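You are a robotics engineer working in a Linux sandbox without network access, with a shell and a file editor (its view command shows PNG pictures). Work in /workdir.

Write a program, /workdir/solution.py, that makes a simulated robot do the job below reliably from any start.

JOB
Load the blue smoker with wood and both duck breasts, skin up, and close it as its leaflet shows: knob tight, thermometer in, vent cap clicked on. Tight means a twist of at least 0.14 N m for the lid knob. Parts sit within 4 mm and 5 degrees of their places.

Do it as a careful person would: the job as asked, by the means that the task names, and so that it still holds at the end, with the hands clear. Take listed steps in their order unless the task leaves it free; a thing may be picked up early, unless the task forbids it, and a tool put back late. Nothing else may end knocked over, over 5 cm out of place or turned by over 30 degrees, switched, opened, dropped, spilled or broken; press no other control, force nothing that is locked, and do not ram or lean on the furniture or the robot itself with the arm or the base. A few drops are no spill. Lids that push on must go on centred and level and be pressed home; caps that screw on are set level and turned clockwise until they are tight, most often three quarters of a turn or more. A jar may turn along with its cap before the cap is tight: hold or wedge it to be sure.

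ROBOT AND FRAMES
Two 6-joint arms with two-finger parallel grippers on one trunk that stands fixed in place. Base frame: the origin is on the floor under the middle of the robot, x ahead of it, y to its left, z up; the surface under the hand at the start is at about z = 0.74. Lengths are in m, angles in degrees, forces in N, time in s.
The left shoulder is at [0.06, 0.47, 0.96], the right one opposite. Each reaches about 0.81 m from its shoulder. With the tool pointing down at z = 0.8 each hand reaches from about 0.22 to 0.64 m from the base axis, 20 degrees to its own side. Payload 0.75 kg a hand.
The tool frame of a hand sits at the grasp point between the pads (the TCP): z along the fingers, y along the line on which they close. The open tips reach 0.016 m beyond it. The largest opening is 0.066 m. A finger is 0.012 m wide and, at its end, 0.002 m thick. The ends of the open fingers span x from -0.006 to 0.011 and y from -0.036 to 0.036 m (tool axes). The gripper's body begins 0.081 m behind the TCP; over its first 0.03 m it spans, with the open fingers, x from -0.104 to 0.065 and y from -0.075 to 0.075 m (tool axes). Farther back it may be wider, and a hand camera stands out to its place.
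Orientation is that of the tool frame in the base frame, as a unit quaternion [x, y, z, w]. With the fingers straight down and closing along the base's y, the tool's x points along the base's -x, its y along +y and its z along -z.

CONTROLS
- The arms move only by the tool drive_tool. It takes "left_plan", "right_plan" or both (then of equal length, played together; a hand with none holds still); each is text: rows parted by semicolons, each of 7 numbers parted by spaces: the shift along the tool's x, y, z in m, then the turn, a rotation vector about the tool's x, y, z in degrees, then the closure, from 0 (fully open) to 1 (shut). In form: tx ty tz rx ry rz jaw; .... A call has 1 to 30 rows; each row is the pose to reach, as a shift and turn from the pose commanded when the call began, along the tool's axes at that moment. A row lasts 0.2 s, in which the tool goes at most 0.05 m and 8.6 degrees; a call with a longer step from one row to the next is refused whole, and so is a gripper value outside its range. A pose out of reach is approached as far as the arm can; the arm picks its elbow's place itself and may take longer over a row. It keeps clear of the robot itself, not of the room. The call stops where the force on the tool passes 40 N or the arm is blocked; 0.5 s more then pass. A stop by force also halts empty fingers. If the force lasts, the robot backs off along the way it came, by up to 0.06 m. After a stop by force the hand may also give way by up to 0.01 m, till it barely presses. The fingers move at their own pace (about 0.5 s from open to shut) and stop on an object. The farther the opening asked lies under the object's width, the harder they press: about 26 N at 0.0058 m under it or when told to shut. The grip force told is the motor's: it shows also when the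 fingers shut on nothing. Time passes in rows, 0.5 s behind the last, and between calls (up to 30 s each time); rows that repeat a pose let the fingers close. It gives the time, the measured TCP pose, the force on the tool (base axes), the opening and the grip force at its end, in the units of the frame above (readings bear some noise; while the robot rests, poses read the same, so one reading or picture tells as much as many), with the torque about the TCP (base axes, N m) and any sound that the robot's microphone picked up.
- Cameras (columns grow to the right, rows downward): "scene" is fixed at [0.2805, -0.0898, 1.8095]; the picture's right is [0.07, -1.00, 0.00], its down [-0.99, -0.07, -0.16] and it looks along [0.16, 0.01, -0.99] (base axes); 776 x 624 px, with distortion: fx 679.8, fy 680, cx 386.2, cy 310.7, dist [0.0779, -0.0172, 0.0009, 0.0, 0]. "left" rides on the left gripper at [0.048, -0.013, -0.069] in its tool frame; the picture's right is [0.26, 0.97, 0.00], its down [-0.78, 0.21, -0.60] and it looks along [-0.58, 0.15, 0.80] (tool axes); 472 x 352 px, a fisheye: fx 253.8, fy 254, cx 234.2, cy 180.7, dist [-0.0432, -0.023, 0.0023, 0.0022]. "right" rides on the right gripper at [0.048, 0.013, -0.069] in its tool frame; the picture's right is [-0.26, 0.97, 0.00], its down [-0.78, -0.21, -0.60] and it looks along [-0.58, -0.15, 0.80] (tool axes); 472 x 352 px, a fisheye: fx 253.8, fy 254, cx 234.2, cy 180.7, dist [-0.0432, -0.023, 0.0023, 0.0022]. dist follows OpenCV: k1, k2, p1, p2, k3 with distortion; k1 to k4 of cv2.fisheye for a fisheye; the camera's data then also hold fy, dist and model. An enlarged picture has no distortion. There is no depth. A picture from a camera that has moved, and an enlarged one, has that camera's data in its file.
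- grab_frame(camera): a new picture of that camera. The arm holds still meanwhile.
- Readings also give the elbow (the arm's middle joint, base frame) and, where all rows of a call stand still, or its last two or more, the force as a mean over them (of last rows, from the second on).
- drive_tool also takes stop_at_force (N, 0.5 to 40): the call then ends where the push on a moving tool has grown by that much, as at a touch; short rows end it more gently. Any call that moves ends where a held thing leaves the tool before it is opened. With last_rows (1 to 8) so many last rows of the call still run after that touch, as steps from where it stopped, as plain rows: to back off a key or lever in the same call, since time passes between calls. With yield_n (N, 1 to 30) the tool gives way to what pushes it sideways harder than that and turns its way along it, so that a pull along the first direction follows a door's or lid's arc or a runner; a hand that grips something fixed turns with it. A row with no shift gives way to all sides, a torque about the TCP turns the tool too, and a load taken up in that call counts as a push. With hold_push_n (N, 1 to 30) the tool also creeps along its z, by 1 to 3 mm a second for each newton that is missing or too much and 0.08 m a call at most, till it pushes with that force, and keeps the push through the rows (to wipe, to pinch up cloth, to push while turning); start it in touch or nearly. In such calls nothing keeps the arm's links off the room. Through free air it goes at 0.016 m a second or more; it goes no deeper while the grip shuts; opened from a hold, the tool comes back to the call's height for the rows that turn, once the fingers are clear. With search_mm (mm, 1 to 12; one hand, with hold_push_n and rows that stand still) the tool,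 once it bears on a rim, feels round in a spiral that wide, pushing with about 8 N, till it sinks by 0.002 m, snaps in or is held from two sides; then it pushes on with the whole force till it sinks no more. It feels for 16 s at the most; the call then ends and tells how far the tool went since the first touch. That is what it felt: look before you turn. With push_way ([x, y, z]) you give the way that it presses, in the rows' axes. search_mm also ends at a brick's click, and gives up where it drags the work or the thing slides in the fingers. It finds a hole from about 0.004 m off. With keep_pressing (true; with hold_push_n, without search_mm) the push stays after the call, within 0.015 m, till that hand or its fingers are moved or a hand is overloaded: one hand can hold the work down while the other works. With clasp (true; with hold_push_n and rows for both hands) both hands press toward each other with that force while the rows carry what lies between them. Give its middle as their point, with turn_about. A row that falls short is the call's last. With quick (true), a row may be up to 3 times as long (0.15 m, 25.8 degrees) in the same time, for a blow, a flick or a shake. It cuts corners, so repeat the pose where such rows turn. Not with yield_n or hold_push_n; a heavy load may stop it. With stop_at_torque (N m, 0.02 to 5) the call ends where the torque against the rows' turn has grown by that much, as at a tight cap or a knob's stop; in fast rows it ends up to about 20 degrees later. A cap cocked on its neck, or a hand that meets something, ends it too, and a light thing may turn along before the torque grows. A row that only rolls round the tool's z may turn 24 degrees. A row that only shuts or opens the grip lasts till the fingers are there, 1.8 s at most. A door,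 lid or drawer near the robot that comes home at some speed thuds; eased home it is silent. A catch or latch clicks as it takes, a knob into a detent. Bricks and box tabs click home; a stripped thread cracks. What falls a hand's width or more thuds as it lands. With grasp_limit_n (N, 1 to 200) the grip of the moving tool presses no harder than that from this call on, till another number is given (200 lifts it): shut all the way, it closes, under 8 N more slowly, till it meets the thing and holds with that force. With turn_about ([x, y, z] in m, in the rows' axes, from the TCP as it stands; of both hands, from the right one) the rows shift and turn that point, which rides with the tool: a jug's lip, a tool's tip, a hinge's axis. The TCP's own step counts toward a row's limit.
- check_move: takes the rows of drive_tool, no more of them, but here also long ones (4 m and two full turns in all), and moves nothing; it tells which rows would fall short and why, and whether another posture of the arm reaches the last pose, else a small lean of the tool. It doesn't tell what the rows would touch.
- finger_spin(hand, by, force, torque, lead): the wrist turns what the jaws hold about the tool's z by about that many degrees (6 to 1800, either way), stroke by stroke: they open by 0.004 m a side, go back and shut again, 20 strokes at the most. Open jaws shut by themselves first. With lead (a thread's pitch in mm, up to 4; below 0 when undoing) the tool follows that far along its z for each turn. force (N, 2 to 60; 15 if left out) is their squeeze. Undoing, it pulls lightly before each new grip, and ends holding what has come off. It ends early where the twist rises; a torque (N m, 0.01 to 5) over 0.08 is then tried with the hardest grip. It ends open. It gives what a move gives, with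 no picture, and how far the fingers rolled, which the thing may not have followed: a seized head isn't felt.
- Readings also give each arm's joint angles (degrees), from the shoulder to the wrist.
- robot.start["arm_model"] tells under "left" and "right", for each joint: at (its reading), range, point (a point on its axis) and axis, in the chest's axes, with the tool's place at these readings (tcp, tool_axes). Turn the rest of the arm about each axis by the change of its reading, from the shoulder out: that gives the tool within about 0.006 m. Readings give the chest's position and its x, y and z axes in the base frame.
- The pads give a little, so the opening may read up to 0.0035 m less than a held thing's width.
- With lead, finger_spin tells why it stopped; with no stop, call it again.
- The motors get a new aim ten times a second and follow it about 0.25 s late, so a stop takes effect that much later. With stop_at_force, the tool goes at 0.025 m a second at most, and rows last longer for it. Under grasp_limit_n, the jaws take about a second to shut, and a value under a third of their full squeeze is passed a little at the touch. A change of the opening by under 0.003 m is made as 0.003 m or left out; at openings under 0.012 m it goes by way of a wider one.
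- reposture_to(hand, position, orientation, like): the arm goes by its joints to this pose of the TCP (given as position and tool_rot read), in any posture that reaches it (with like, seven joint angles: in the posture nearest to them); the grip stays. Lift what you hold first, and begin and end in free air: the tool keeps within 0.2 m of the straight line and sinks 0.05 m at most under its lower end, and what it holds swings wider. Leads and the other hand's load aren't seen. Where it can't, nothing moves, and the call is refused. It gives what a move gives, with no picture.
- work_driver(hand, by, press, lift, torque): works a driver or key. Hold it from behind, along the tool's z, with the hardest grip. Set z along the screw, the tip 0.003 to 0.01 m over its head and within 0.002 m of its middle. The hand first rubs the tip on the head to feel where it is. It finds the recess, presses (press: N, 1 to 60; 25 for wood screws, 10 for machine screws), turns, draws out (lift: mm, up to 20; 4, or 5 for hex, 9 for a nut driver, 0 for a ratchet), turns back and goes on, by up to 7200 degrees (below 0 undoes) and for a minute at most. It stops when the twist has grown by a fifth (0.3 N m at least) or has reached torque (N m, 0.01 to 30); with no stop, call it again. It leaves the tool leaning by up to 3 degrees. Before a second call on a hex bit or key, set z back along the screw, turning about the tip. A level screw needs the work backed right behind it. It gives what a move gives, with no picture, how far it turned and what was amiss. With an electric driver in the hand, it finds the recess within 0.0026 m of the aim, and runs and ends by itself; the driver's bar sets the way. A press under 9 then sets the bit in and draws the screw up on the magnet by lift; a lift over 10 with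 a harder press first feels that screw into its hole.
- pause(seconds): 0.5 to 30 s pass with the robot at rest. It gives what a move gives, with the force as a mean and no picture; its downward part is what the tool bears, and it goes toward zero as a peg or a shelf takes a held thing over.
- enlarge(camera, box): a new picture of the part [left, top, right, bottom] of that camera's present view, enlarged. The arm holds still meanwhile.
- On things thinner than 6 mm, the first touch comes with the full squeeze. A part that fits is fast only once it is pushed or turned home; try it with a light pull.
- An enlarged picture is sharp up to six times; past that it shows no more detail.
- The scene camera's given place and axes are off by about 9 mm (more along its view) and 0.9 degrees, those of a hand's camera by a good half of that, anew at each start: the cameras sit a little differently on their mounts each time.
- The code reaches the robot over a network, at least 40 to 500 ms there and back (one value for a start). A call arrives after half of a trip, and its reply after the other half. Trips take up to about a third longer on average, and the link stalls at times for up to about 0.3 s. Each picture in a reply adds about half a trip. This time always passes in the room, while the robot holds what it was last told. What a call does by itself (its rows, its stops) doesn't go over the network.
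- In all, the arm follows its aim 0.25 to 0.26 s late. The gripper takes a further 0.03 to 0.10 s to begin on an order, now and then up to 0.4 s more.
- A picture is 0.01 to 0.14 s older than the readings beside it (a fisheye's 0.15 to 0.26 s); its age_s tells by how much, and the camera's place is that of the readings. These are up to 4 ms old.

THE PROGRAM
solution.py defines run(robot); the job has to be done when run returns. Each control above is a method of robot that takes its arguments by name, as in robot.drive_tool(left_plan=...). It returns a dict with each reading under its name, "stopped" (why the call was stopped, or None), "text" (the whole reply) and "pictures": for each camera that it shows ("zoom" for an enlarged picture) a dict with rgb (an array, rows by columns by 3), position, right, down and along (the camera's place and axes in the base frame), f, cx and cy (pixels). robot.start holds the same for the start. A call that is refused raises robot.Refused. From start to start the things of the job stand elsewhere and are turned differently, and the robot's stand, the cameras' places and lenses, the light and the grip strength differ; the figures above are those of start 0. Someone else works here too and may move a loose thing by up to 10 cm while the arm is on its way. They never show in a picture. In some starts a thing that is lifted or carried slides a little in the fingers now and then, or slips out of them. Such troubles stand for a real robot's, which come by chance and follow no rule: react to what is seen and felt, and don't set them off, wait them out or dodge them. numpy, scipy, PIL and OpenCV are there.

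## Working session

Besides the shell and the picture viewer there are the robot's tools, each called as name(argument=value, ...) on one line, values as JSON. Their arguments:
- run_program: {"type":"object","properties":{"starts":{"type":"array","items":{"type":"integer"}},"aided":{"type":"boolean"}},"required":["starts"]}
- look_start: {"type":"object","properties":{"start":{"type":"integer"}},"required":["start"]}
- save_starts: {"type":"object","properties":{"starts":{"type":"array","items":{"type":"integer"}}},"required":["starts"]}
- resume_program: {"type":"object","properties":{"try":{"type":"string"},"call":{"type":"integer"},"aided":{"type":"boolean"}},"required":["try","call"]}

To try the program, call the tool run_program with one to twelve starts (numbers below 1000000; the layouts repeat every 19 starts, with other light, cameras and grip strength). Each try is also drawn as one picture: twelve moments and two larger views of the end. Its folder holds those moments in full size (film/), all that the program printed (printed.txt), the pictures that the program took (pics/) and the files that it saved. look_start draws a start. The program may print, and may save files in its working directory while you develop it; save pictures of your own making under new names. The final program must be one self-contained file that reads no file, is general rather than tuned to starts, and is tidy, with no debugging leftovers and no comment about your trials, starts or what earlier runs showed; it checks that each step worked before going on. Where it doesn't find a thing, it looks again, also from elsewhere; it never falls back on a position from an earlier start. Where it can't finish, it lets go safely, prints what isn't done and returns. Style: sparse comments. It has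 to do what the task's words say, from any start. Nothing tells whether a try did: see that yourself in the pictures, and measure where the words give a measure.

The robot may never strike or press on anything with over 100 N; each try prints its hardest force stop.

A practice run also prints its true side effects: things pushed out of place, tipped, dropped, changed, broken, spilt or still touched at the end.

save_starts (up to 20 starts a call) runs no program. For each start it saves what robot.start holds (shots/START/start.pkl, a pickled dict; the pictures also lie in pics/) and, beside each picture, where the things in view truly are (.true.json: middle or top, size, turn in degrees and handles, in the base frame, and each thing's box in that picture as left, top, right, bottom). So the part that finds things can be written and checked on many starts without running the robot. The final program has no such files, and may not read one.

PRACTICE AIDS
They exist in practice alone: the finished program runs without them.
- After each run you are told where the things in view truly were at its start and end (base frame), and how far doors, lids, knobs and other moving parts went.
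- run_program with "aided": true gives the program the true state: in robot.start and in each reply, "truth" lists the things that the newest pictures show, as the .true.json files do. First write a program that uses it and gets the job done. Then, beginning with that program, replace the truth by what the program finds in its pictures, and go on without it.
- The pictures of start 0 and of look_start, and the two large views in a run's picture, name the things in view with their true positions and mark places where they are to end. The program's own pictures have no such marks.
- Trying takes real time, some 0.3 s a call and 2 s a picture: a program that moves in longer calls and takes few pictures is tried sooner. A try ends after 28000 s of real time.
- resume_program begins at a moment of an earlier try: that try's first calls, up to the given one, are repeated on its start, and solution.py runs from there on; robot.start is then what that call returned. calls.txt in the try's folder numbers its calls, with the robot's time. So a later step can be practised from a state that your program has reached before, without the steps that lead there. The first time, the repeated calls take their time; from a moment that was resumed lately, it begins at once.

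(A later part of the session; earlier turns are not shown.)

View /workdir/dev/v.png

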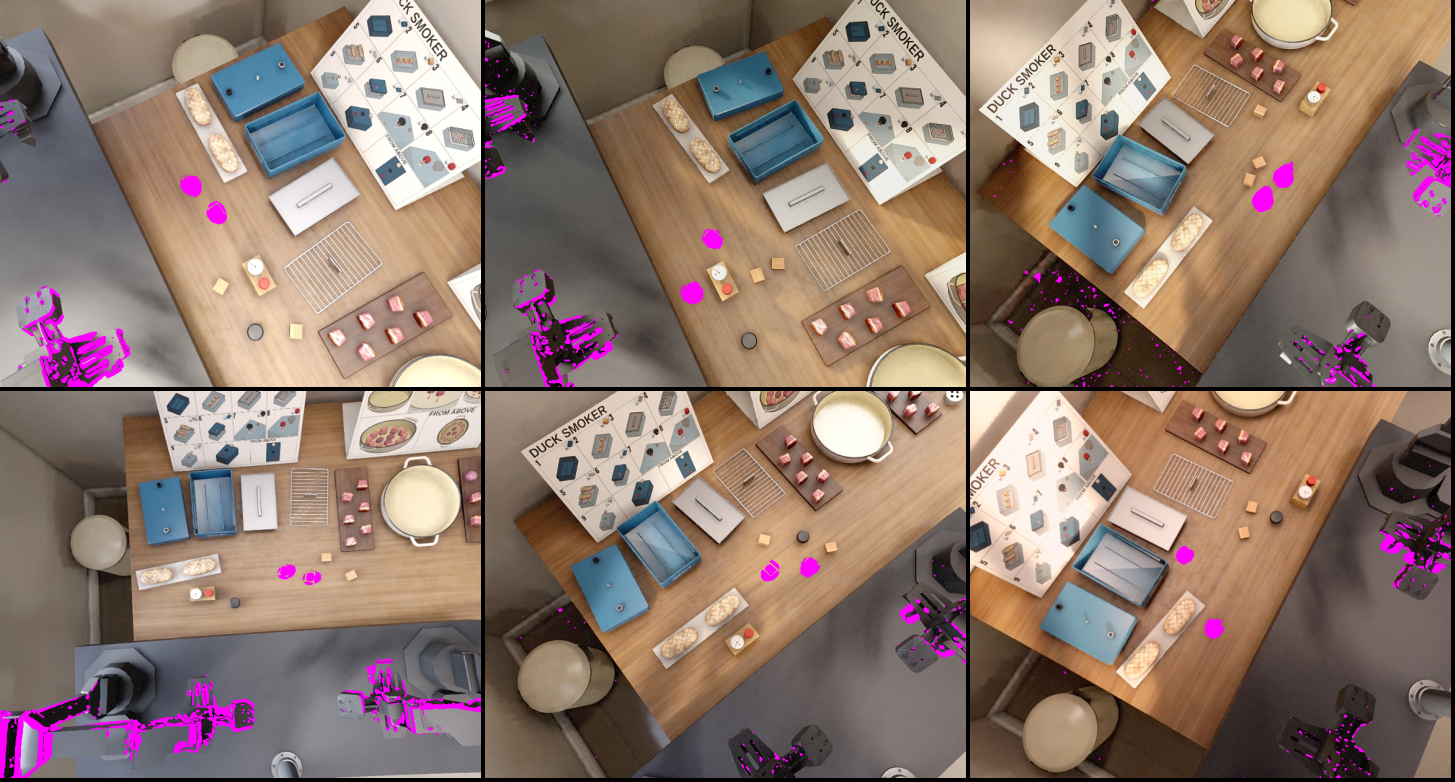

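```bash
cd /workdir; wc -l src/*.py; cat dev/build.sh; cat dev/ed.py; ls dev; ls; cat src/a_geometry.py src/b_camera.py
```

```text
   175 src/a_geometry.py
   123 src/b_camera.py
   187 src/c_models.py
   120 src/d_belief.py
   210 src/e_arm.py
   187 src/f_world.py
   311 src/g_survey.py
   134 src/h_plan.py
   238 src/i_hands.py
   351 src/k_job.py
     4 src/z_run.py
  2040 total
#!/bin/bash
# build.sh [dev main [RUN CALL]]  -> solution.py ; without argument the final file
cd /workdir
if [ -n "$1" ]; then cat src/[a-y]_*.py dev/devpre.py dev/$1 > solution.py; if [ -n "$2" ]; then echo "RESUME=('$2',$3)" >> solution.py; else echo "RESUME=None" >> solution.py; fi; else cat src/[a-z]_*.py | grep -v '# DEV$' > solution.py; fi
python3 -c "import ast;ast.parse(open('/workdir/solution.py').read())" && wc -l solution.py
def sub(p,*pairs):
    p='/workdir/src/'+p; s=open(p).read()
    for a,b in zip(pairs[::2],pairs[1::2]):
        assert s.count(a)==1,(p,a,s.count(a))
        s=s.replace(a,b)
    open(p,'w').write(s)
a1.py
a2.py
a3.py
a4.py
arm0.py
arm1.py
b1.py
b2.py
b3.py
b4.py
b5.py
b6.py
ba.py
base.py
build.sh
c1.py
c2.py
c3.py
cal0.pkl
cal_3.pkl
cal_8.pkl
crops.py
devpre.py
dims.py
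dry.py
e1.py
e2.py
e3.py
e4.py
e5.py
ed.py
f1.py
f2.py
f3.py
g1.py
g2.py
g3.py
g4.py
geo.py
kin0.py
lay.py
leaf.py
lib.py
m0.png
m1.png
m2.png
m3.png
m3.py
m4.py
main_a.py
main_b.py
main_d.py
main_k.py
mk.sh
mont.py
mount.pkl
o1.txt
o2.txt
ov.py
panT.pkl
rep.sh
s1.py
sheet.py
sv.py
t1.py
t10.py
t11.py
t12.py
t13.py
t14.py
t2.py
t3.py
t4.py
t5.py
t6.py
t7.py
t8.py
t9.py
v.png
v1.png
vis0.py
x0.py
x1.py
x2.py
x3.py
x4.py
dev
pics
runs
shots
solution.py
src
start0
"""Loads and closes the duck smoker. Lengths are in mm, angles in degrees."""
import itertools
import re
from contextlib import suppress
from functools import lru_cache

import cv2
import numpy as np
from numpy.linalg import inv, norm
from scipy.ndimage import median_filter
from scipy.spatial import ConvexHull
from scipy.spatial.transform import Rotation

EX, EY, EZ = np.eye(3)
TABLE = 740.0
DOWN = np.diag([-1.0, 1.0, -1.0])


class Trouble(Exception):
    """A step did not work out."""


# ---------------------------------------------------------------- geometry

def turn(vector):
    return cv2.Rodrigues(np.radians(np.asarray(vector, float)))[0]


def turn_of(R):
    return np.degrees(Rotation.from_matrix(R[:3, :3]).as_rotvec())


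def rx(angle):
    c, s = np.cos(np.radians(angle)), np.sin(np.radians(angle))
    return np.array([[1, 0, 0], [0, c, -s], [0, s, c]])


def ry(angle):
    c, s = np.cos(np.radians(angle)), np.sin(np.radians(angle))
    return np.array([[c, 0, s], [0, 1, 0], [-s, 0, c]])


def rz(angle):
    c, s = np.cos(np.radians(angle)), np.sin(np.radians(angle))
    return np.array([[c, -s, 0], [s, c, 0], [0, 0, 1]])


def wrap(angle, period=360):
    return (angle + period / 2) % period - period / 2


def unit(v):
    return v / (norm(v, axis=-1, keepdims=True) + 1e-12)


def pose(position=(0, 0, 0), R=np.eye(3)):
    T = np.eye(4)
    T[:3, :3], T[:3, 3] = R, position
    return T


def flat(x, y, yaw, z=TABLE):
    return pose([x, y, z], rz(yaw))


def yaw_of(T):
    return np.degrees(np.arctan2(T[1, 0] - T[0, 1], T[0, 0] + T[1, 1]))


def tilt_of(T):
    return np.degrees(np.arccos(np.clip(T[2, 2], -1, 1)))


def is_tipped(T):
    return tilt_of(T) > 45


def apply(T, points):
    return np.asarray(points, float) @ T[:3, :3].T + T[:3, 3]


def nudge(T, step):
    return pose(T[:3, 3] + step[:3], turn(step[3:]) @ T[:3, :3])


def between(A, B):
    return np.r_[B[:3, 3] - A[:3, 3], turn_of(B[:3, :3] @ A[:3, :3].T)]


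def raised(T, height):
    return pose(T[:3, 3] + height * EZ, T[:3, :3])


def at_height(T, z):
    return raised(T, z - T[2, 3])


def creases_of(hull):
    """The ends of a hull's edges, the faces on their two sides and the cosine between these."""
    face, slot = np.nonzero(hull.neighbors > np.arange(len(hull.neighbors))[:, None])
    faces = face, hull.neighbors[face, slot]
    ends = [hull.points[hull.simplices[face, (slot + k) % 3]] for k in (1, 2)]
    return ends, faces, (hull.equations[faces[0], :3] * hull.equations[faces[1], :3]).sum(1)


class Solid:
    """The convex hull of some corners."""

    def __init__(self, corners):
        self.corners = np.array(corners, float)
        self.hull = ConvexHull(self.corners)
        self.planes = np.unique(self.hull.equations.round(4), axis=0)

    def wire(self):
        ends, _, cosine = creases_of(self.hull)
        return np.vstack([np.linspace(a, b, int(norm(b - a) / 6) + 2) for a, b, c in zip(*ends, cosine) if c < 0.999])

    def gap(self, points):
        return (points @ self.planes[:, :3].T + self.planes[:, 3]).max(-1)

    def crossing(self, eye, points, grow):
        """Where the rays to the points enter (1 is the point itself); inf if they miss."""
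        height = self.planes[:, :3] @ eye + self.planes[:, 3] - grow
        rate = (points - eye) @ self.planes[:, :3].T + 1e-9
        t = -height / rate
        enter, leave = np.where(rate < 0, t, 0).max(1), np.where(rate > 0, t, np.inf).min(1)
        return np.where(enter < leave, enter, np.inf)


class Body:
    """A rigid shape made of solids."""

    def __init__(self, solids):
        self.solids = solids
        self.wire = np.unique(np.vstack([solid.wire() for solid in solids]).round(1), axis=0)
        self.low, self.high = self.wire.min(0), self.wire.max(0)
        self.middle, self.radius = (self.low + self.high) / 2, norm(self.high - self.low) / 2

    def lowest(self, T):
        return (self.wire @ T[2, :3]).min() + T[2, 3]

    def lying(self, R, x, y, z):
        """The pose turned by R with the middle over a point and the lowest corner at height z."""
        return pose(np.r_[[x, y] - (R @ self.middle)[:2], z - self.lowest(pose(R=R))], R)

    def gap_to(self, points, far):
        points = points[((points > self.low - far) & (points < self.high + far)).all(1)]
        return min([far] + [solid.gap(points).min() for solid in self.solids if len(points)])

    def gap(self, T, other, U, far=30):
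        """About the distance between this body at T and another at U, up to far."""
        into = inv(U) @ T
        if norm(apply(into, self.middle) - other.middle) > self.radius + other.radius + far:
            return far
        return min(other.gap_to(apply(into, self.wire), far), self.gap_to(apply(inv(into), other.wire), far))


def heights(points, layout):
    """The height of the topmost surface over some points of the table; layout lists (body, pose)."""
    eye, points = np.r_[points[0, :2], 1e5], np.c_[points[:, :2], np.full(len(points), TABLE)]
    hits = [solid.crossing(apply(inv(T), eye), apply(inv(T), points), 0) for body, T in layout for solid in body.solids]
    return eye[2] + np.minimum(1, np.min(hits, 0)) * (TABLE - eye[2])


def box(xs, ys, zs):
    return Solid(list(itertools.product(xs, ys, zs)))


def slab(a, b, z0, z1):
    return box((-a, a), (-b, b), (z0, z1))


def drum(r, z0, z1, y=0):
    return Solid([rz(a) @ [r, 0, z] + y * EY for a in range(0, 360, 30) for z in (z0, z1)])


# ---------------------------------------------------------------- pictures

def sample(image, pixels, mode=cv2.INTER_LINEAR):
    pixels = pixels.astype("f4")
    return cv2.remap(image, pixels[..., 0], pixels[..., 1], mode, borderMode=cv2.BORDER_CONSTANT)


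class Shot:
    """A picture as brightness, blueness and greenness, with its lens and place."""

    def __init__(self, data):
        self.lens = data
        u, _, v = np.linalg.svd(np.c_[data["right"], data["down"], data["along"]])
        self.T = pose(np.array(data["position"]) * 1000, u @ v)
        self.size = np.array(data["rgb"].shape[1::-1])
        r, g, b = np.moveaxis(cv2.GaussianBlur(data["rgb"].astype("f4"), (0, 0), 0.7), 2, 0)
        total = r + g + b + 30
        self.tones = np.dstack([np.log(total) / 2, 1.5 * (b - r) / total, (2 * g - r - b) / total])
        self.free = np.pad(np.ones(self.size[::-1] - 6, "u1"), 3)
        self.fisheye = data.get("model") == "fisheye"
        if self.fisheye:
            y, x = np.mgrid[:self.size[1], :self.size[0]]
            radius = np.hypot(x - data["cx"], y - data["cy"]).astype(int)
            lit = np.bincount(radius.ravel(), total.ravel() > 100) / np.maximum(1, np.bincount(radius.ravel()))
            self.free[radius > np.nonzero(lit > 0.15)[0].max(initial=200) - 8] = 0

    def project(self, points):
        lens = self.lens
        x, y, z = np.moveaxis((np.asarray(points, float) - self.T[:3, 3]) @ self.T[:3, :3], -1, 0)
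        if self.fisheye:
            r = np.hypot(x, y) + 1e-9
            t, k = np.arctan2(r, z), lens["dist"]
            q = np.minimum(t * t, 2)
            gain = t * (1 + q * (k[0] + q * (k[1] + q * (k[2] + q * k[3])))) / r
            a, b = x * gain, y * gain
        else:
            a, b = x / np.maximum(z, 1), y / np.maximum(z, 1)
            if "dist" in lens:
                q, k = np.minimum(a * a + b * b, 2), lens["dist"]
                gain = 1 + q * (k[0] + q * (k[1] + q * k[4]))
                a, b = (a * gain + 2 * k[2] * a * b + k[3] * (q + 2 * a * a),
                        b * gain + k[2] * (q + 2 * b * b) + 2 * k[3] * a * b)
        return np.stack([lens["f"] * a + lens["cx"], lens.get("fy", lens["f"]) * b + lens["cy"]], -1)

    def hide(self, T, solid, margin):
        """Masks the pixels that a solid covers, with a margin in mm."""
        corners = apply(T, solid.corners)
        cloud = (corners[:, None] + corners[None]).reshape(-1, 3) / 2
        depth = (cloud - self.T[:3, 3]) @ self.T[:3, 2]
        if (depth > 5).sum() < 3:
            return
        hull = cv2.convexHull(np.clip(self.project(cloud[depth > 5]), -5000, 5000).astype("i4"))
        reach = margin * self.lens["f"] / max(60, norm(corners.mean(0) - self.T[:3, 3]))
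        cv2.fillConvexPoly(self.free, hull, 0)
        cv2.polylines(self.free, [hull], True, 0, int(2 * reach) + 1)


def fit_edges(shot, edges_at, T0, spread, rounds=3):
    """Fits a model's edges to a picture, starting from T0 with the covariance spread.

    Returns the step from T0, its information matrix, and the share and number of edge points matched.
    """
    rng = np.random.default_rng(0)
    root = np.linalg.cholesky(spread + 1e-8 * np.eye(6))
    z, doubt = np.zeros(6), np.eye(6) * 1.5
    for stage in range(rounds + 2):
        T = nudge(T0, root @ z)
        edges = edges_at(T)
        points = apply(T, edges[:, :3])
        u = shot.project(points)
        seen = sample(shot.free, np.r_[u, [[0, 0]]][None], cv2.INTER_NEAREST)[0, :-1] > 0
        if seen.sum() < 8:
            return np.zeros(6), np.zeros((6, 6)), 0.0, 0
        edges, points, u = edges[seen], points[seen], u[seen]
        tangent = unit(shot.project(points + 0.1 * edges[:, 3:6] @ T[:3, :3].T) - u)
        normal = np.c_[-tangent[:, 1], tangent[:, 0]]
        normal *= np.sign(((shot.project(points + 0.1 * edges[:, 6:9] @ T[:3, :3].T) - u) * normal).sum(1))[:, None]
        J = np.stack([((shot.project(apply(nudge(T, d / 100), edges[:, :3])) - u) * normal).sum(1) * 100
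                      for d in np.eye(6)], 1)
        A, index = J @ root, np.arange(len(u))
        reach = np.clip(1.5 * np.sqrt(((A @ doubt) * A).sum(1)), 3, 10)[:, None, None] * np.linspace(-1, 1, 7)[:, None]
        weight = edges[:, 12] * sample(shot.free, u[:, None] + normal[:, None] * reach, cv2.INTER_NEAREST).all(1) + 1e-6
        searching = stage < rounds
        pitch = max(0.5, np.sqrt(np.mean(((A @ doubt) * A).sum(1))) / 8) if searching else 0.5
        half = 28 if searching else 10
        offsets = np.arange(-half - 2, half + 3) * pitch
        lines = u[:, None] + normal[:, None] * offsets[:, None]
        profile = sample(cv2.GaussianBlur(shot.tones, (0, 0), min(pitch, 12)) if pitch > 0.8 else shot.tones, lines)
        slope, cue = profile[:, 4:] - profile[:, :-4], edges[:, None, 9:12]
        free = sample(shot.free, lines, cv2.INTER_NEAREST)
        free, size = free[:, 4:] * free[:, :-4], norm(slope, axis=2)
        response = size * np.where(cue.any(2), 0.1 + np.maximum((unit(slope) * cue).sum(2), 0) ** 2, 1) * free
        if searching:
            score = np.where(free > 0, response / (response + 0.15), 0.15) * weight[:, None]
            score = cv2.GaussianBlur(score.astype("f4"), (7, 1), 1.2, sigmaY=0.01)
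            crowd = rng.standard_normal((3000, 6)) @ np.linalg.cholesky(doubt).T
            for _ in range(5):
                bins = np.clip(np.rint(crowd @ A.T / pitch).astype(int) + half, 0, 2 * half)
                merit = score[index, bins].sum(1) / weight.sum() - 0.004 * ((crowd + z) ** 2).sum(1)
                best = crowd[np.argsort(-merit)[:60]]
                scatter = np.linalg.cholesky(np.cov(best.T) * 0.3 + doubt * 1e-5)
                crowd = np.r_[best, best[rng.integers(0, 60, 900)] + rng.standard_normal((900, 6)) @ scatter.T]
            z = z + best[0]
            doubt = inv(inv(doubt) + A.T @ A / len(A) * 6 / max(2 * pitch, 1.2) ** 2)
            continue
        k = np.clip((response * np.exp(-0.08 * offsets[2:-2] ** 2)).argmax(1), 1, 2 * half - 1)
        for _ in range(2):
            rises = [response[index, k + s] > response[index, k] for s in (1, -1)]
            k = np.clip(k + rises[0] - rises[1], 1, 2 * half - 1)
        left, peak, right = (response[index, k + s] for s in (-1, 0, 1))
        shift = (k - half + np.clip((right - left) / (4 * peak - 2 * left - 2 * right + 1e-6), -1, 1)) * pitch
        trust, step = weight * peak ** 2 / (peak ** 2 + 0.04 ** 2), np.zeros(6)
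        slack = max(0.7, 0.25 * shot.lens["f"] / norm(T[:3, 3] - shot.T[:3, 3]))
        for _ in range(8):
            miss = (shift - A @ step) / slack
            w = trust / (1 + miss ** 2) ** 2 / (2 * slack) ** 2
            step = np.linalg.solve(A.T @ (A * w[:, None]) + np.eye(6), A.T @ (w * shift) - z)
        z = z + step
    matched = trust * (abs(miss) < 1.7)
    DBG.append((shot, u + normal * (A @ step)[:, None], matched / weight))  # DEV
    return root @ z, J.T @ (J * w[:, None]), matched.sum() / weight.sum(), int((matched > weight / 2).sum())
```

```bash
cd /workdir; cat src/c_models.py src/d_belief.py
```

```text
# ---------------------------------------------------------------- shapes of the things
# A thing's frame is at the middle of its foot. An edge row holds a point, its tangent, the way
# inward, the change of tone expected on going inward (or zeros) and a weight.

WOOD, BLUE, STEEL, BLACK = (0, -0.26, 0), (-0.15, 0.44, 0.06), (0, 0, 0), (-0.45, 0, 0)
WHITE, RED, SKIN, WIRE = (0.15, -0.03, 0), (-0.1, -0.74, -0.5), (0.05, -0.25, -0.05), (0.3, 0, 0)
ANY, DARKER, LIGHTER = (0, 0, 0), (-1, 0, 0), (1, 0, 0)


def edge_rows(points, tangents, inward, cue, weight):
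    parts = (tangents, inward, cue)
    return np.c_[points, np.hstack([np.broadcast_to(p, points.shape) for p in parts]), np.full(len(points), weight)]


def line(a, b, inward, cue=ANY, weight=1.0, count=20):
    return edge_rows(np.linspace(a, b, count), unit(np.subtract(b, a)), inward, cue, weight)


def ring(centre, radius, cue, weight=1.0, count=24):
    out = np.array([rz(a)[:, 0] for a in np.arange(count) * 360 / count])
    return edge_rows(centre + radius * out, np.cross(EZ, out), -out, cue, weight)


class Outline:
    """The rim, and the sharp edges inside it, of a convex shape as seen from a point."""

    def __init__(self, corners, tone, count, weight=1.0, creases=0.0):
        hull = ConvexHull(corners)
        self.tone, self.count, self.weight, self.creases = tone, count, weight, creases
        self.middle, self.planes = hull.points[hull.vertices].mean(0), hull.equations
        self.ends, self.faces, cosine = creases_of(hull)
        self.sharp = cosine < 0.5

    def edges(self, eye):
        front = self.planes[:, :3] @ eye + self.planes[:, 3] > 0
        one, other = front[self.faces[0]], front[self.faces[1]]
        rim = one != other
        use = rim | (one & other & self.sharp & (self.creases > 0))
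        a, b, rim = self.ends[0][use], self.ends[1][use], rim[use]
        if not len(a):
            return np.zeros((0, 13))
        length = norm(unit(a - eye) - unit(b - eye), axis=1)
        total = np.cumsum(length)
        at = (np.arange(self.count) + 0.5) / self.count * total[-1]
        k = np.searchsorted(total, at)
        points = b[k] + (a[k] - b[k]) * ((total[k] - at) / length[k])[:, None]
        rows = edge_rows(points, unit(b[k] - a[k]), unit(self.middle - points), ANY, self.weight)
        rows[rim[k], 9:12] = np.nan
        rows[~rim[k], 12] *= self.creases
        return rows


def lathe(profile, y=0):
    return np.array([rz(a) @ [r, 0, z] + y * EY for a in range(0, 360, 9) for r, z in profile])


def stack(levels, corner=0.0):
    """Corners of rounded rectangles given as half length, half width and height."""
    return np.array([np.r_[np.sign(rz(a)[:2, 0]) * [x - corner, y - corner], z] + corner * rz(a)[:, 0]
                     for a in np.add.outer([0, 90, 180, 270], [1, 45, 89]).ravel() for x, y, z in levels])


def breast(profile, power=2.7):
    t = np.radians(np.arange(0, 360, 7.5))
    x, y = (np.sign(v) * abs(v) ** (2 / power) for v in (np.cos(t), np.sin(t)))
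    return np.vstack([np.c_[x * a, y * b, np.full(len(t), z)] for a, b, z in profile])


class Kind(Body):
    def __init__(self, size, tone, solids, outlines, marks=()):
        super().__init__(solids)
        self.size, self.tone, self.outlines = np.array(size, float), tone, outlines
        self.marks = np.vstack([np.zeros((0, 13)), *marks])


def grid_wires():
    thin, thick = (lathe([(r, -1), (r, 1)])[::3] for r in (0.95, 1.5))
    wires = [Outline((thin * [1, 1, 56])[:, [2, 0, 1]] + [0, 12.07 * k, 2.6], WIRE, 8, 0.3) for k in range(-7, 8) if k]
    for half, far, order in ((54, 97, [2, 0, 1]), (88, 61.9, [0, 2, 1])):
        wires += [Outline((thick * [1, 1, half])[:, order] + np.array([s * far, 1.6, 0])[order], WIRE, 36)
                  for s in (-1, 1)]
    return wires


PAN_WALLS = [part for s in (-1, 1) for part in (box((s * 65, s * 68), (-103, 103), (0, 62)),
                                                box((-68, 68), (s * 100, s * 103), (0, 62)),
                                                box((s * 60, s * 65), (-81, 81), (42, 46.5)))]
COLLAR, GROMMET = -70.1, 83.3
BLOCK = np.array([[s * x * k, s * y * k, z] for x, y in ((15.95, 12.45), (-14.4, 14)) for s in (-1, 1)
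                  for k, z in ((0.98, 0.1), (1, 16.8))])
KINDS = {
    "pan": Kind((136, 206, 62), BLUE, PAN_WALLS + [slab(66, 101, 0, 3)],
                [Outline(stack([(66.9, 101.9, 2.6), (68, 103, 6.6), (68, 103, 61.2)], 5), BLUE, 160)]),
    "lid": Kind((136, 206, 52), BLUE,
                [slab(63, 98, 0, 7), slab(67, 102, 7, 39.5), drum(3, 40, 52), drum(8, 40, 52, COLLAR),
                 drum(8, 40, 48, GROMMET)],
                [Outline(stack([(68, 103, 7.2), (68, 103, 37.5), (66, 101, 40)], 5.5), BLUE, 140),
                 Outline(lathe([(8, 40), (8, 47), (7, 48)], GROMMET), BLACK, 24),
                 Outline(lathe([(8, 40), (8, 52)], COLLAR), STEEL, 20, 0.6),
                 Outline(lathe([(3, 40), (3, 52)]), STEEL, 12, 0.6)],
                [ring([0, COLLAR, 52], 5.3, DARKER, 0.6, 16)]),
    "guard": Kind((112, 188, 37), STEEL,
                  [slab(55, 93, 0, 26.5), slab(6, 50, 26, 37), box((-56, 56), (91, 94), (26, 30.5)),
                   box((-56, 56), (-94, -91), (26, 30.5))],
                  [Outline(stack([(56, 94, 26.8), (56, 94, 30)]), STEEL, 120),
                   Outline(stack([(6, 50, 26.5), (6, 50, 35), (4, 48, 37)]), STEEL, 40, 0.7)]),
    "grid": Kind((127, 197, 30), STEEL, [slab(62, 97, 0, 1), slab(20, 1.5, 2, 30)],
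                 grid_wires() + [Outline(stack([(19.8, 1.3, 3), (19.8, 1.3, 29.3)]), WOOD, 30, 0.7, 1)]),
    "block": Kind((32, 28, 17), WOOD, [Solid(BLOCK)], [Outline(BLOCK, WOOD, 72, creases=1)]),
    "duck": Kind((112, 50, 26), SKIN, [Solid(breast([(55, 24, 0), (55, 24, 14), (35, 13, 25)])[::3])],
                 [Outline(breast([(52.6, 22.2, 0), (55.6, 25.2, 6), (55.6, 25.2, 11), (53.2, 22.8, 18.6),
                                  (39.6, 16.2, 24.5)]), SKIN, 80)]),
    "knob": Kind((36, 36, 28), BLACK, [drum(17.5, 14, 27.5), drum(10, 0, 14)],
                 [Outline(lathe([(15, 14.1), (16.9, 15.1), (17.7, 17), (17.7, 25), (16.8, 27), (15, 27.8)]), BLACK, 60),
                  Outline(lathe([(10, 0), (10, 14)]), BLACK, 24, 0.7)]),
    "cap": Kind((24, 24, 17), RED, [drum(12, 0, 17)],
                [Outline(lathe([(11.9, 0), (11.9, 15.3), (11.4, 16.4), (10.3, 16.9)]), RED, 50)],
                [ring([0, 0, -0.2], 8.3, DARKER, count=24)]),
    "thermometer": Kind((36, 36, 53), STEEL, [drum(18, 40, 52.4), drum(2, 0, 40)],
                        [Outline(lathe([(18, 40), (18, 52.4)]), STEEL, 30, 0.4),
                         Outline(lathe([(2, 0), (2, 34)]), STEEL, 24, 0.6)],
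                        [ring([0, 0, 52.4], 17.8, LIGHTER, count=48), ring([0, 0, 52.8], 1.7, DARKER, count=10)]),
    "stand": Kind((80, 44, 40), WOOD, [slab(40, 22, 0, 40)],
                  [Outline(stack([(40, 22, 0), (40, 22, 40)]), WOOD, 110, creases=1)]),
    "board": Kind((280, 66, 8), WHITE, [slab(140, 33, 0, 8)],
                  [Outline(stack([(140, 33, 0.5), (140, 33, 7.5)], 2), WHITE, 140)]),
}

# The leaflet's steps: the sort of part, what bears it, and its place along and above that.
SLOTS = [("block", "pan", 56, 3.3), ("block", "pan", 0, 3.3), ("block", "pan", -56, 3.3), ("guard", "pan", 0, 3.3),
         ("grid", "pan", 0, 46.5), ("duck", "pan", 46.6, 49.5), ("duck", "pan", -46.6, 49.5), ("lid", "pan", 0, 55),
         ("knob", "lid", 0, 44), ("cap", "lid", COLLAR, 41.5), ("thermometer", "lid", GROMMET, 14)]

TIP = np.array([2.7, 0, 16])
HAND_BODY = [box((-25, 38), (-75, 75), (-108, -81)), box((-104, -30), (-23, 23), (-140, -92)),
             box((-30, 32), (-32, 32), (-215, -100)), box((38, 68), (-27, 27), (-92, -65))]
HOUSING = Body(HAND_BODY)
PLATFORM = Body([box((100, 182), (-560, 560), (TABLE, 835))])


def finger_solids(width):
    """The two fingers, each as a blade and a knuckle, in the tool frame."""
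    blade = [(-2.1, 0, 16), (7.5, 0, 16), (-2.1, 2.2, 16), (7.5, 2.2, 16),
             (-26, 6, -50), (21, 6, -50), (-26, 30, -50), (21, 30, -50)]
    knuckle = [(x, y, z) for x, z in ((18, -35), (30, -47), (28, -60), (20, -81), (-22, -81), (-27, -50))
               for y in (6, 26 if z > -55 else 38)]
    return [Solid((np.array(part) + width / 2 * EY) * [1, s, 1]) for part in (blade, knuckle) for s in (-1, 1)]


@lru_cache(None)
def hand_body(width):
    return Body(finger_solids(width) + HAND_BODY)


def finger_edges(width):
    rows = []
    for s in (-1, 1):
        y, out = s * (width / 2 + 0.12), s * EY
        inner, outer = np.array([-0.36, s * 0.1, -1]), np.array([0.2, s * 0.43, -1])
        rows += [line([-1, y, 16.1], [5, y, 16.1], out - EZ, DARKER, count=8),
                 line([-2.1, y, 16] + 3 * inner, [-2.1, y, 16] + 50 * inner, out, DARKER, count=24),
                 line([7.5, y + s * 2.15, 16] + 2 * outer, [7.5, y + s * 2.15, 16] + 30 * outer, -EX, DARKER)]
    return np.vstack(rows)


def visible_edges(kind, T, eye, others):
    """The edges of a thing at T that the eye can see; others lists (kind, pose) of the things around."""
    local = apply(inv(T), eye)
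    parts = [outline.edges(local) for outline in kind.outlines]
    tones = np.vstack([np.tile(o.tone, (len(p), 1)) for o, p in zip(kind.outlines, parts)] + [kind.marks[:, :3]])
    rows = np.vstack(parts + [kind.marks])
    behind, nearest = np.tile(np.array(WOOD), (len(rows), 1)), np.full(len(rows), np.inf)
    clear = np.ones(len(rows), bool)
    for other, place in [(kind, T)] + others:
        into = inv(place) @ T
        start, points = apply(into, local), apply(into, rows[:, :3])
        slack = 3 / norm(points - start, axis=1)
        for solid in other.solids:
            t = solid.crossing(start, points, -0.8 if place is T else 0.3)
            clear &= t > 1 - slack
            behind[t < nearest], nearest = other.tone, np.minimum(t, nearest)
    contrast = tones - behind
    rim = np.isnan(rows[:, 9])
    rows[rim, 9:12] = (unit(contrast) * (norm(contrast, axis=1, keepdims=True) > 0.2))[rim]
    return rows[clear]


# ---------------------------------------------------------------- arm geometry

UPPER, BEND, FORE, HAND = 305.85, 11.227, 300.0, 199.7


def chain(side, q):
    """The tool's pose, and a point on and the direction of each joint's axis."""
    waist = rz(q[0])
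    forearm = waist @ ry(q[1] + q[2])
    rolled = forearm @ rz(q[3])
    tool = rolled @ ry(q[4]) @ rz(q[5])
    shoulder = np.array([60, 470 * side, 960.0])
    elbow = shoulder + UPPER * (waist @ ry(q[1] + BEND))[:, 2]
    wrist = elbow + FORE * forearm[:, 2]
    return (pose(wrist + HAND * tool[:, 2], tool), np.array([shoulder, shoulder, elbow, wrist, wrist, wrist]),
            np.array([EZ, waist[:, 1], waist[:, 1], forearm[:, 2], rolled[:, 1], tool[:, 2]]))


def fk(side, q):
    return chain(side, q)[0]


def jacobian(side, q):
    T, points, axes = chain(side, q)
    return np.r_[np.radians(np.cross(axes, T[:3, 3] - points).T), axes.T]


def ik(side, T):
    w = T[:3, 3] - HAND * T[:3, 2] - [60, 470 * side, 960]
    cosine = (w @ w - UPPER ** 2 - FORE ** 2) / (2 * UPPER * FORE)
    if abs(cosine) >= 1:
        return None
    bend = np.arccos(cosine)
    upper = np.arctan2(np.hypot(w[0], w[1]), w[2]) - np.arctan2(FORE * np.sin(bend), UPPER + FORE * cosine)
    waist, upper, bend = np.degrees([np.arctan2(w[1], w[0]), upper, bend])
    M = (rz(waist) @ ry(upper + bend)).T @ T[:3, :3]
    wrist = [np.arctan2(M[1, 2], M[0, 2]), np.arccos(np.clip(M[2, 2], -1, 1)), np.arctan2(M[2, 1], -M[2, 0])]
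    return np.r_[waist, upper - BEND, bend + BEND, np.degrees(wrist)]


def joint_loads(side, q):
    """How much of the arm's weight each joint bears, about 1 at full stretch."""
    outward = fk(side, q)[:3, 2] @ rz(q[0])[:, 0]
    upper, fore = np.sin(np.radians([q[1] + BEND, q[1] + q[2]]))
    return np.array([0, 0.6 * upper + 0.4 * fore + 0.1 * outward, fore + 0.25 * outward, 0, outward, 0])


# ---------------------------------------------------------------- estimation

class Belief:
    """An extended Kalman filter over named vectors and poses."""

    def __init__(self):
        self.value, self.slots, self.cov = {}, {}, np.zeros((0, 0))

    def __getitem__(self, name):
        return self.value[name]

    def save(self):
        return dict(self.value), self.cov.copy()

    def restore(self, saved):
        self.value, self.cov = dict(saved[0]), saved[1].copy()

    def moved(self, name, step):
        value = self.value[name]
        return nudge(value, step) if value.ndim == 2 else value + step

    def put(self, name, value, sd):
        """Sets a block afresh, independent of all others."""
        if name not in self.slots:
            self.slots[name] = np.arange(len(sd)) + len(self.cov)
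            self.cov = np.pad(self.cov, (0, len(sd)))
        slot = self.slots[name]
        self.value[name] = value
        self.cov[slot], self.cov[:, slot] = 0, 0
        self.cov[slot, slot] = np.square(sd)

    def blur(self, name, sd):
        self.cov[self.slots[name], self.slots[name]] += np.square(sd)

    def fade(self, name, keep, sd):
        slot = self.slots[name]
        self.value[name] = self.value[name] * keep
        self.cov[slot] *= keep
        self.cov[:, slot] *= keep
        self.blur(name, np.sqrt(1 - keep ** 2) * np.array(sd))

    def slope(self, function, names):
        """A pose that depends on the named blocks, and its derivative."""
        T, H = function(), np.zeros((6, len(self.cov)))
        for name in set(names):
            saved = self.value[name]
            for column, step in zip(self.slots[name], np.eye(len(self.slots[name])) * 1e-3):
                self.value[name] = self.moved(name, step)
                H[:, column] = between(T, function()) * 1e3
                self.value[name] = saved
        return T, H

    def derive(self, name, function, names, sd):
        """Replaces a pose by a function of the present state."""
        T, H = self.slope(function, names)
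        slot, cross = self.slots[name], H @ self.cov
        self.cov[slot], self.cov[:, slot] = cross, cross.T
        self.cov[np.ix_(slot, slot)] = cross @ H.T + np.diag(np.square(sd))
        self.value[name] = T

    def absorb(self, H, spread, step, information):
        """Takes in a step that was fitted with spread as its prior."""
        gain = self.cov @ H.T
        change = gain @ np.linalg.solve(spread, step)
        self.cov = self.cov - gain @ np.linalg.solve(information @ spread + np.eye(len(step)), information) @ gain.T
        self.cov = (self.cov + self.cov.T) / 2
        self.value = {name: self.moved(name, change[slot]) for name, slot in self.slots.items()}

    def measure(self, H, miss, sd):
        spread = H @ self.cov @ H.T + np.diag(np.square(sd))
        self.absorb(H, spread, miss, np.eye(len(miss)) * 1e6)
```

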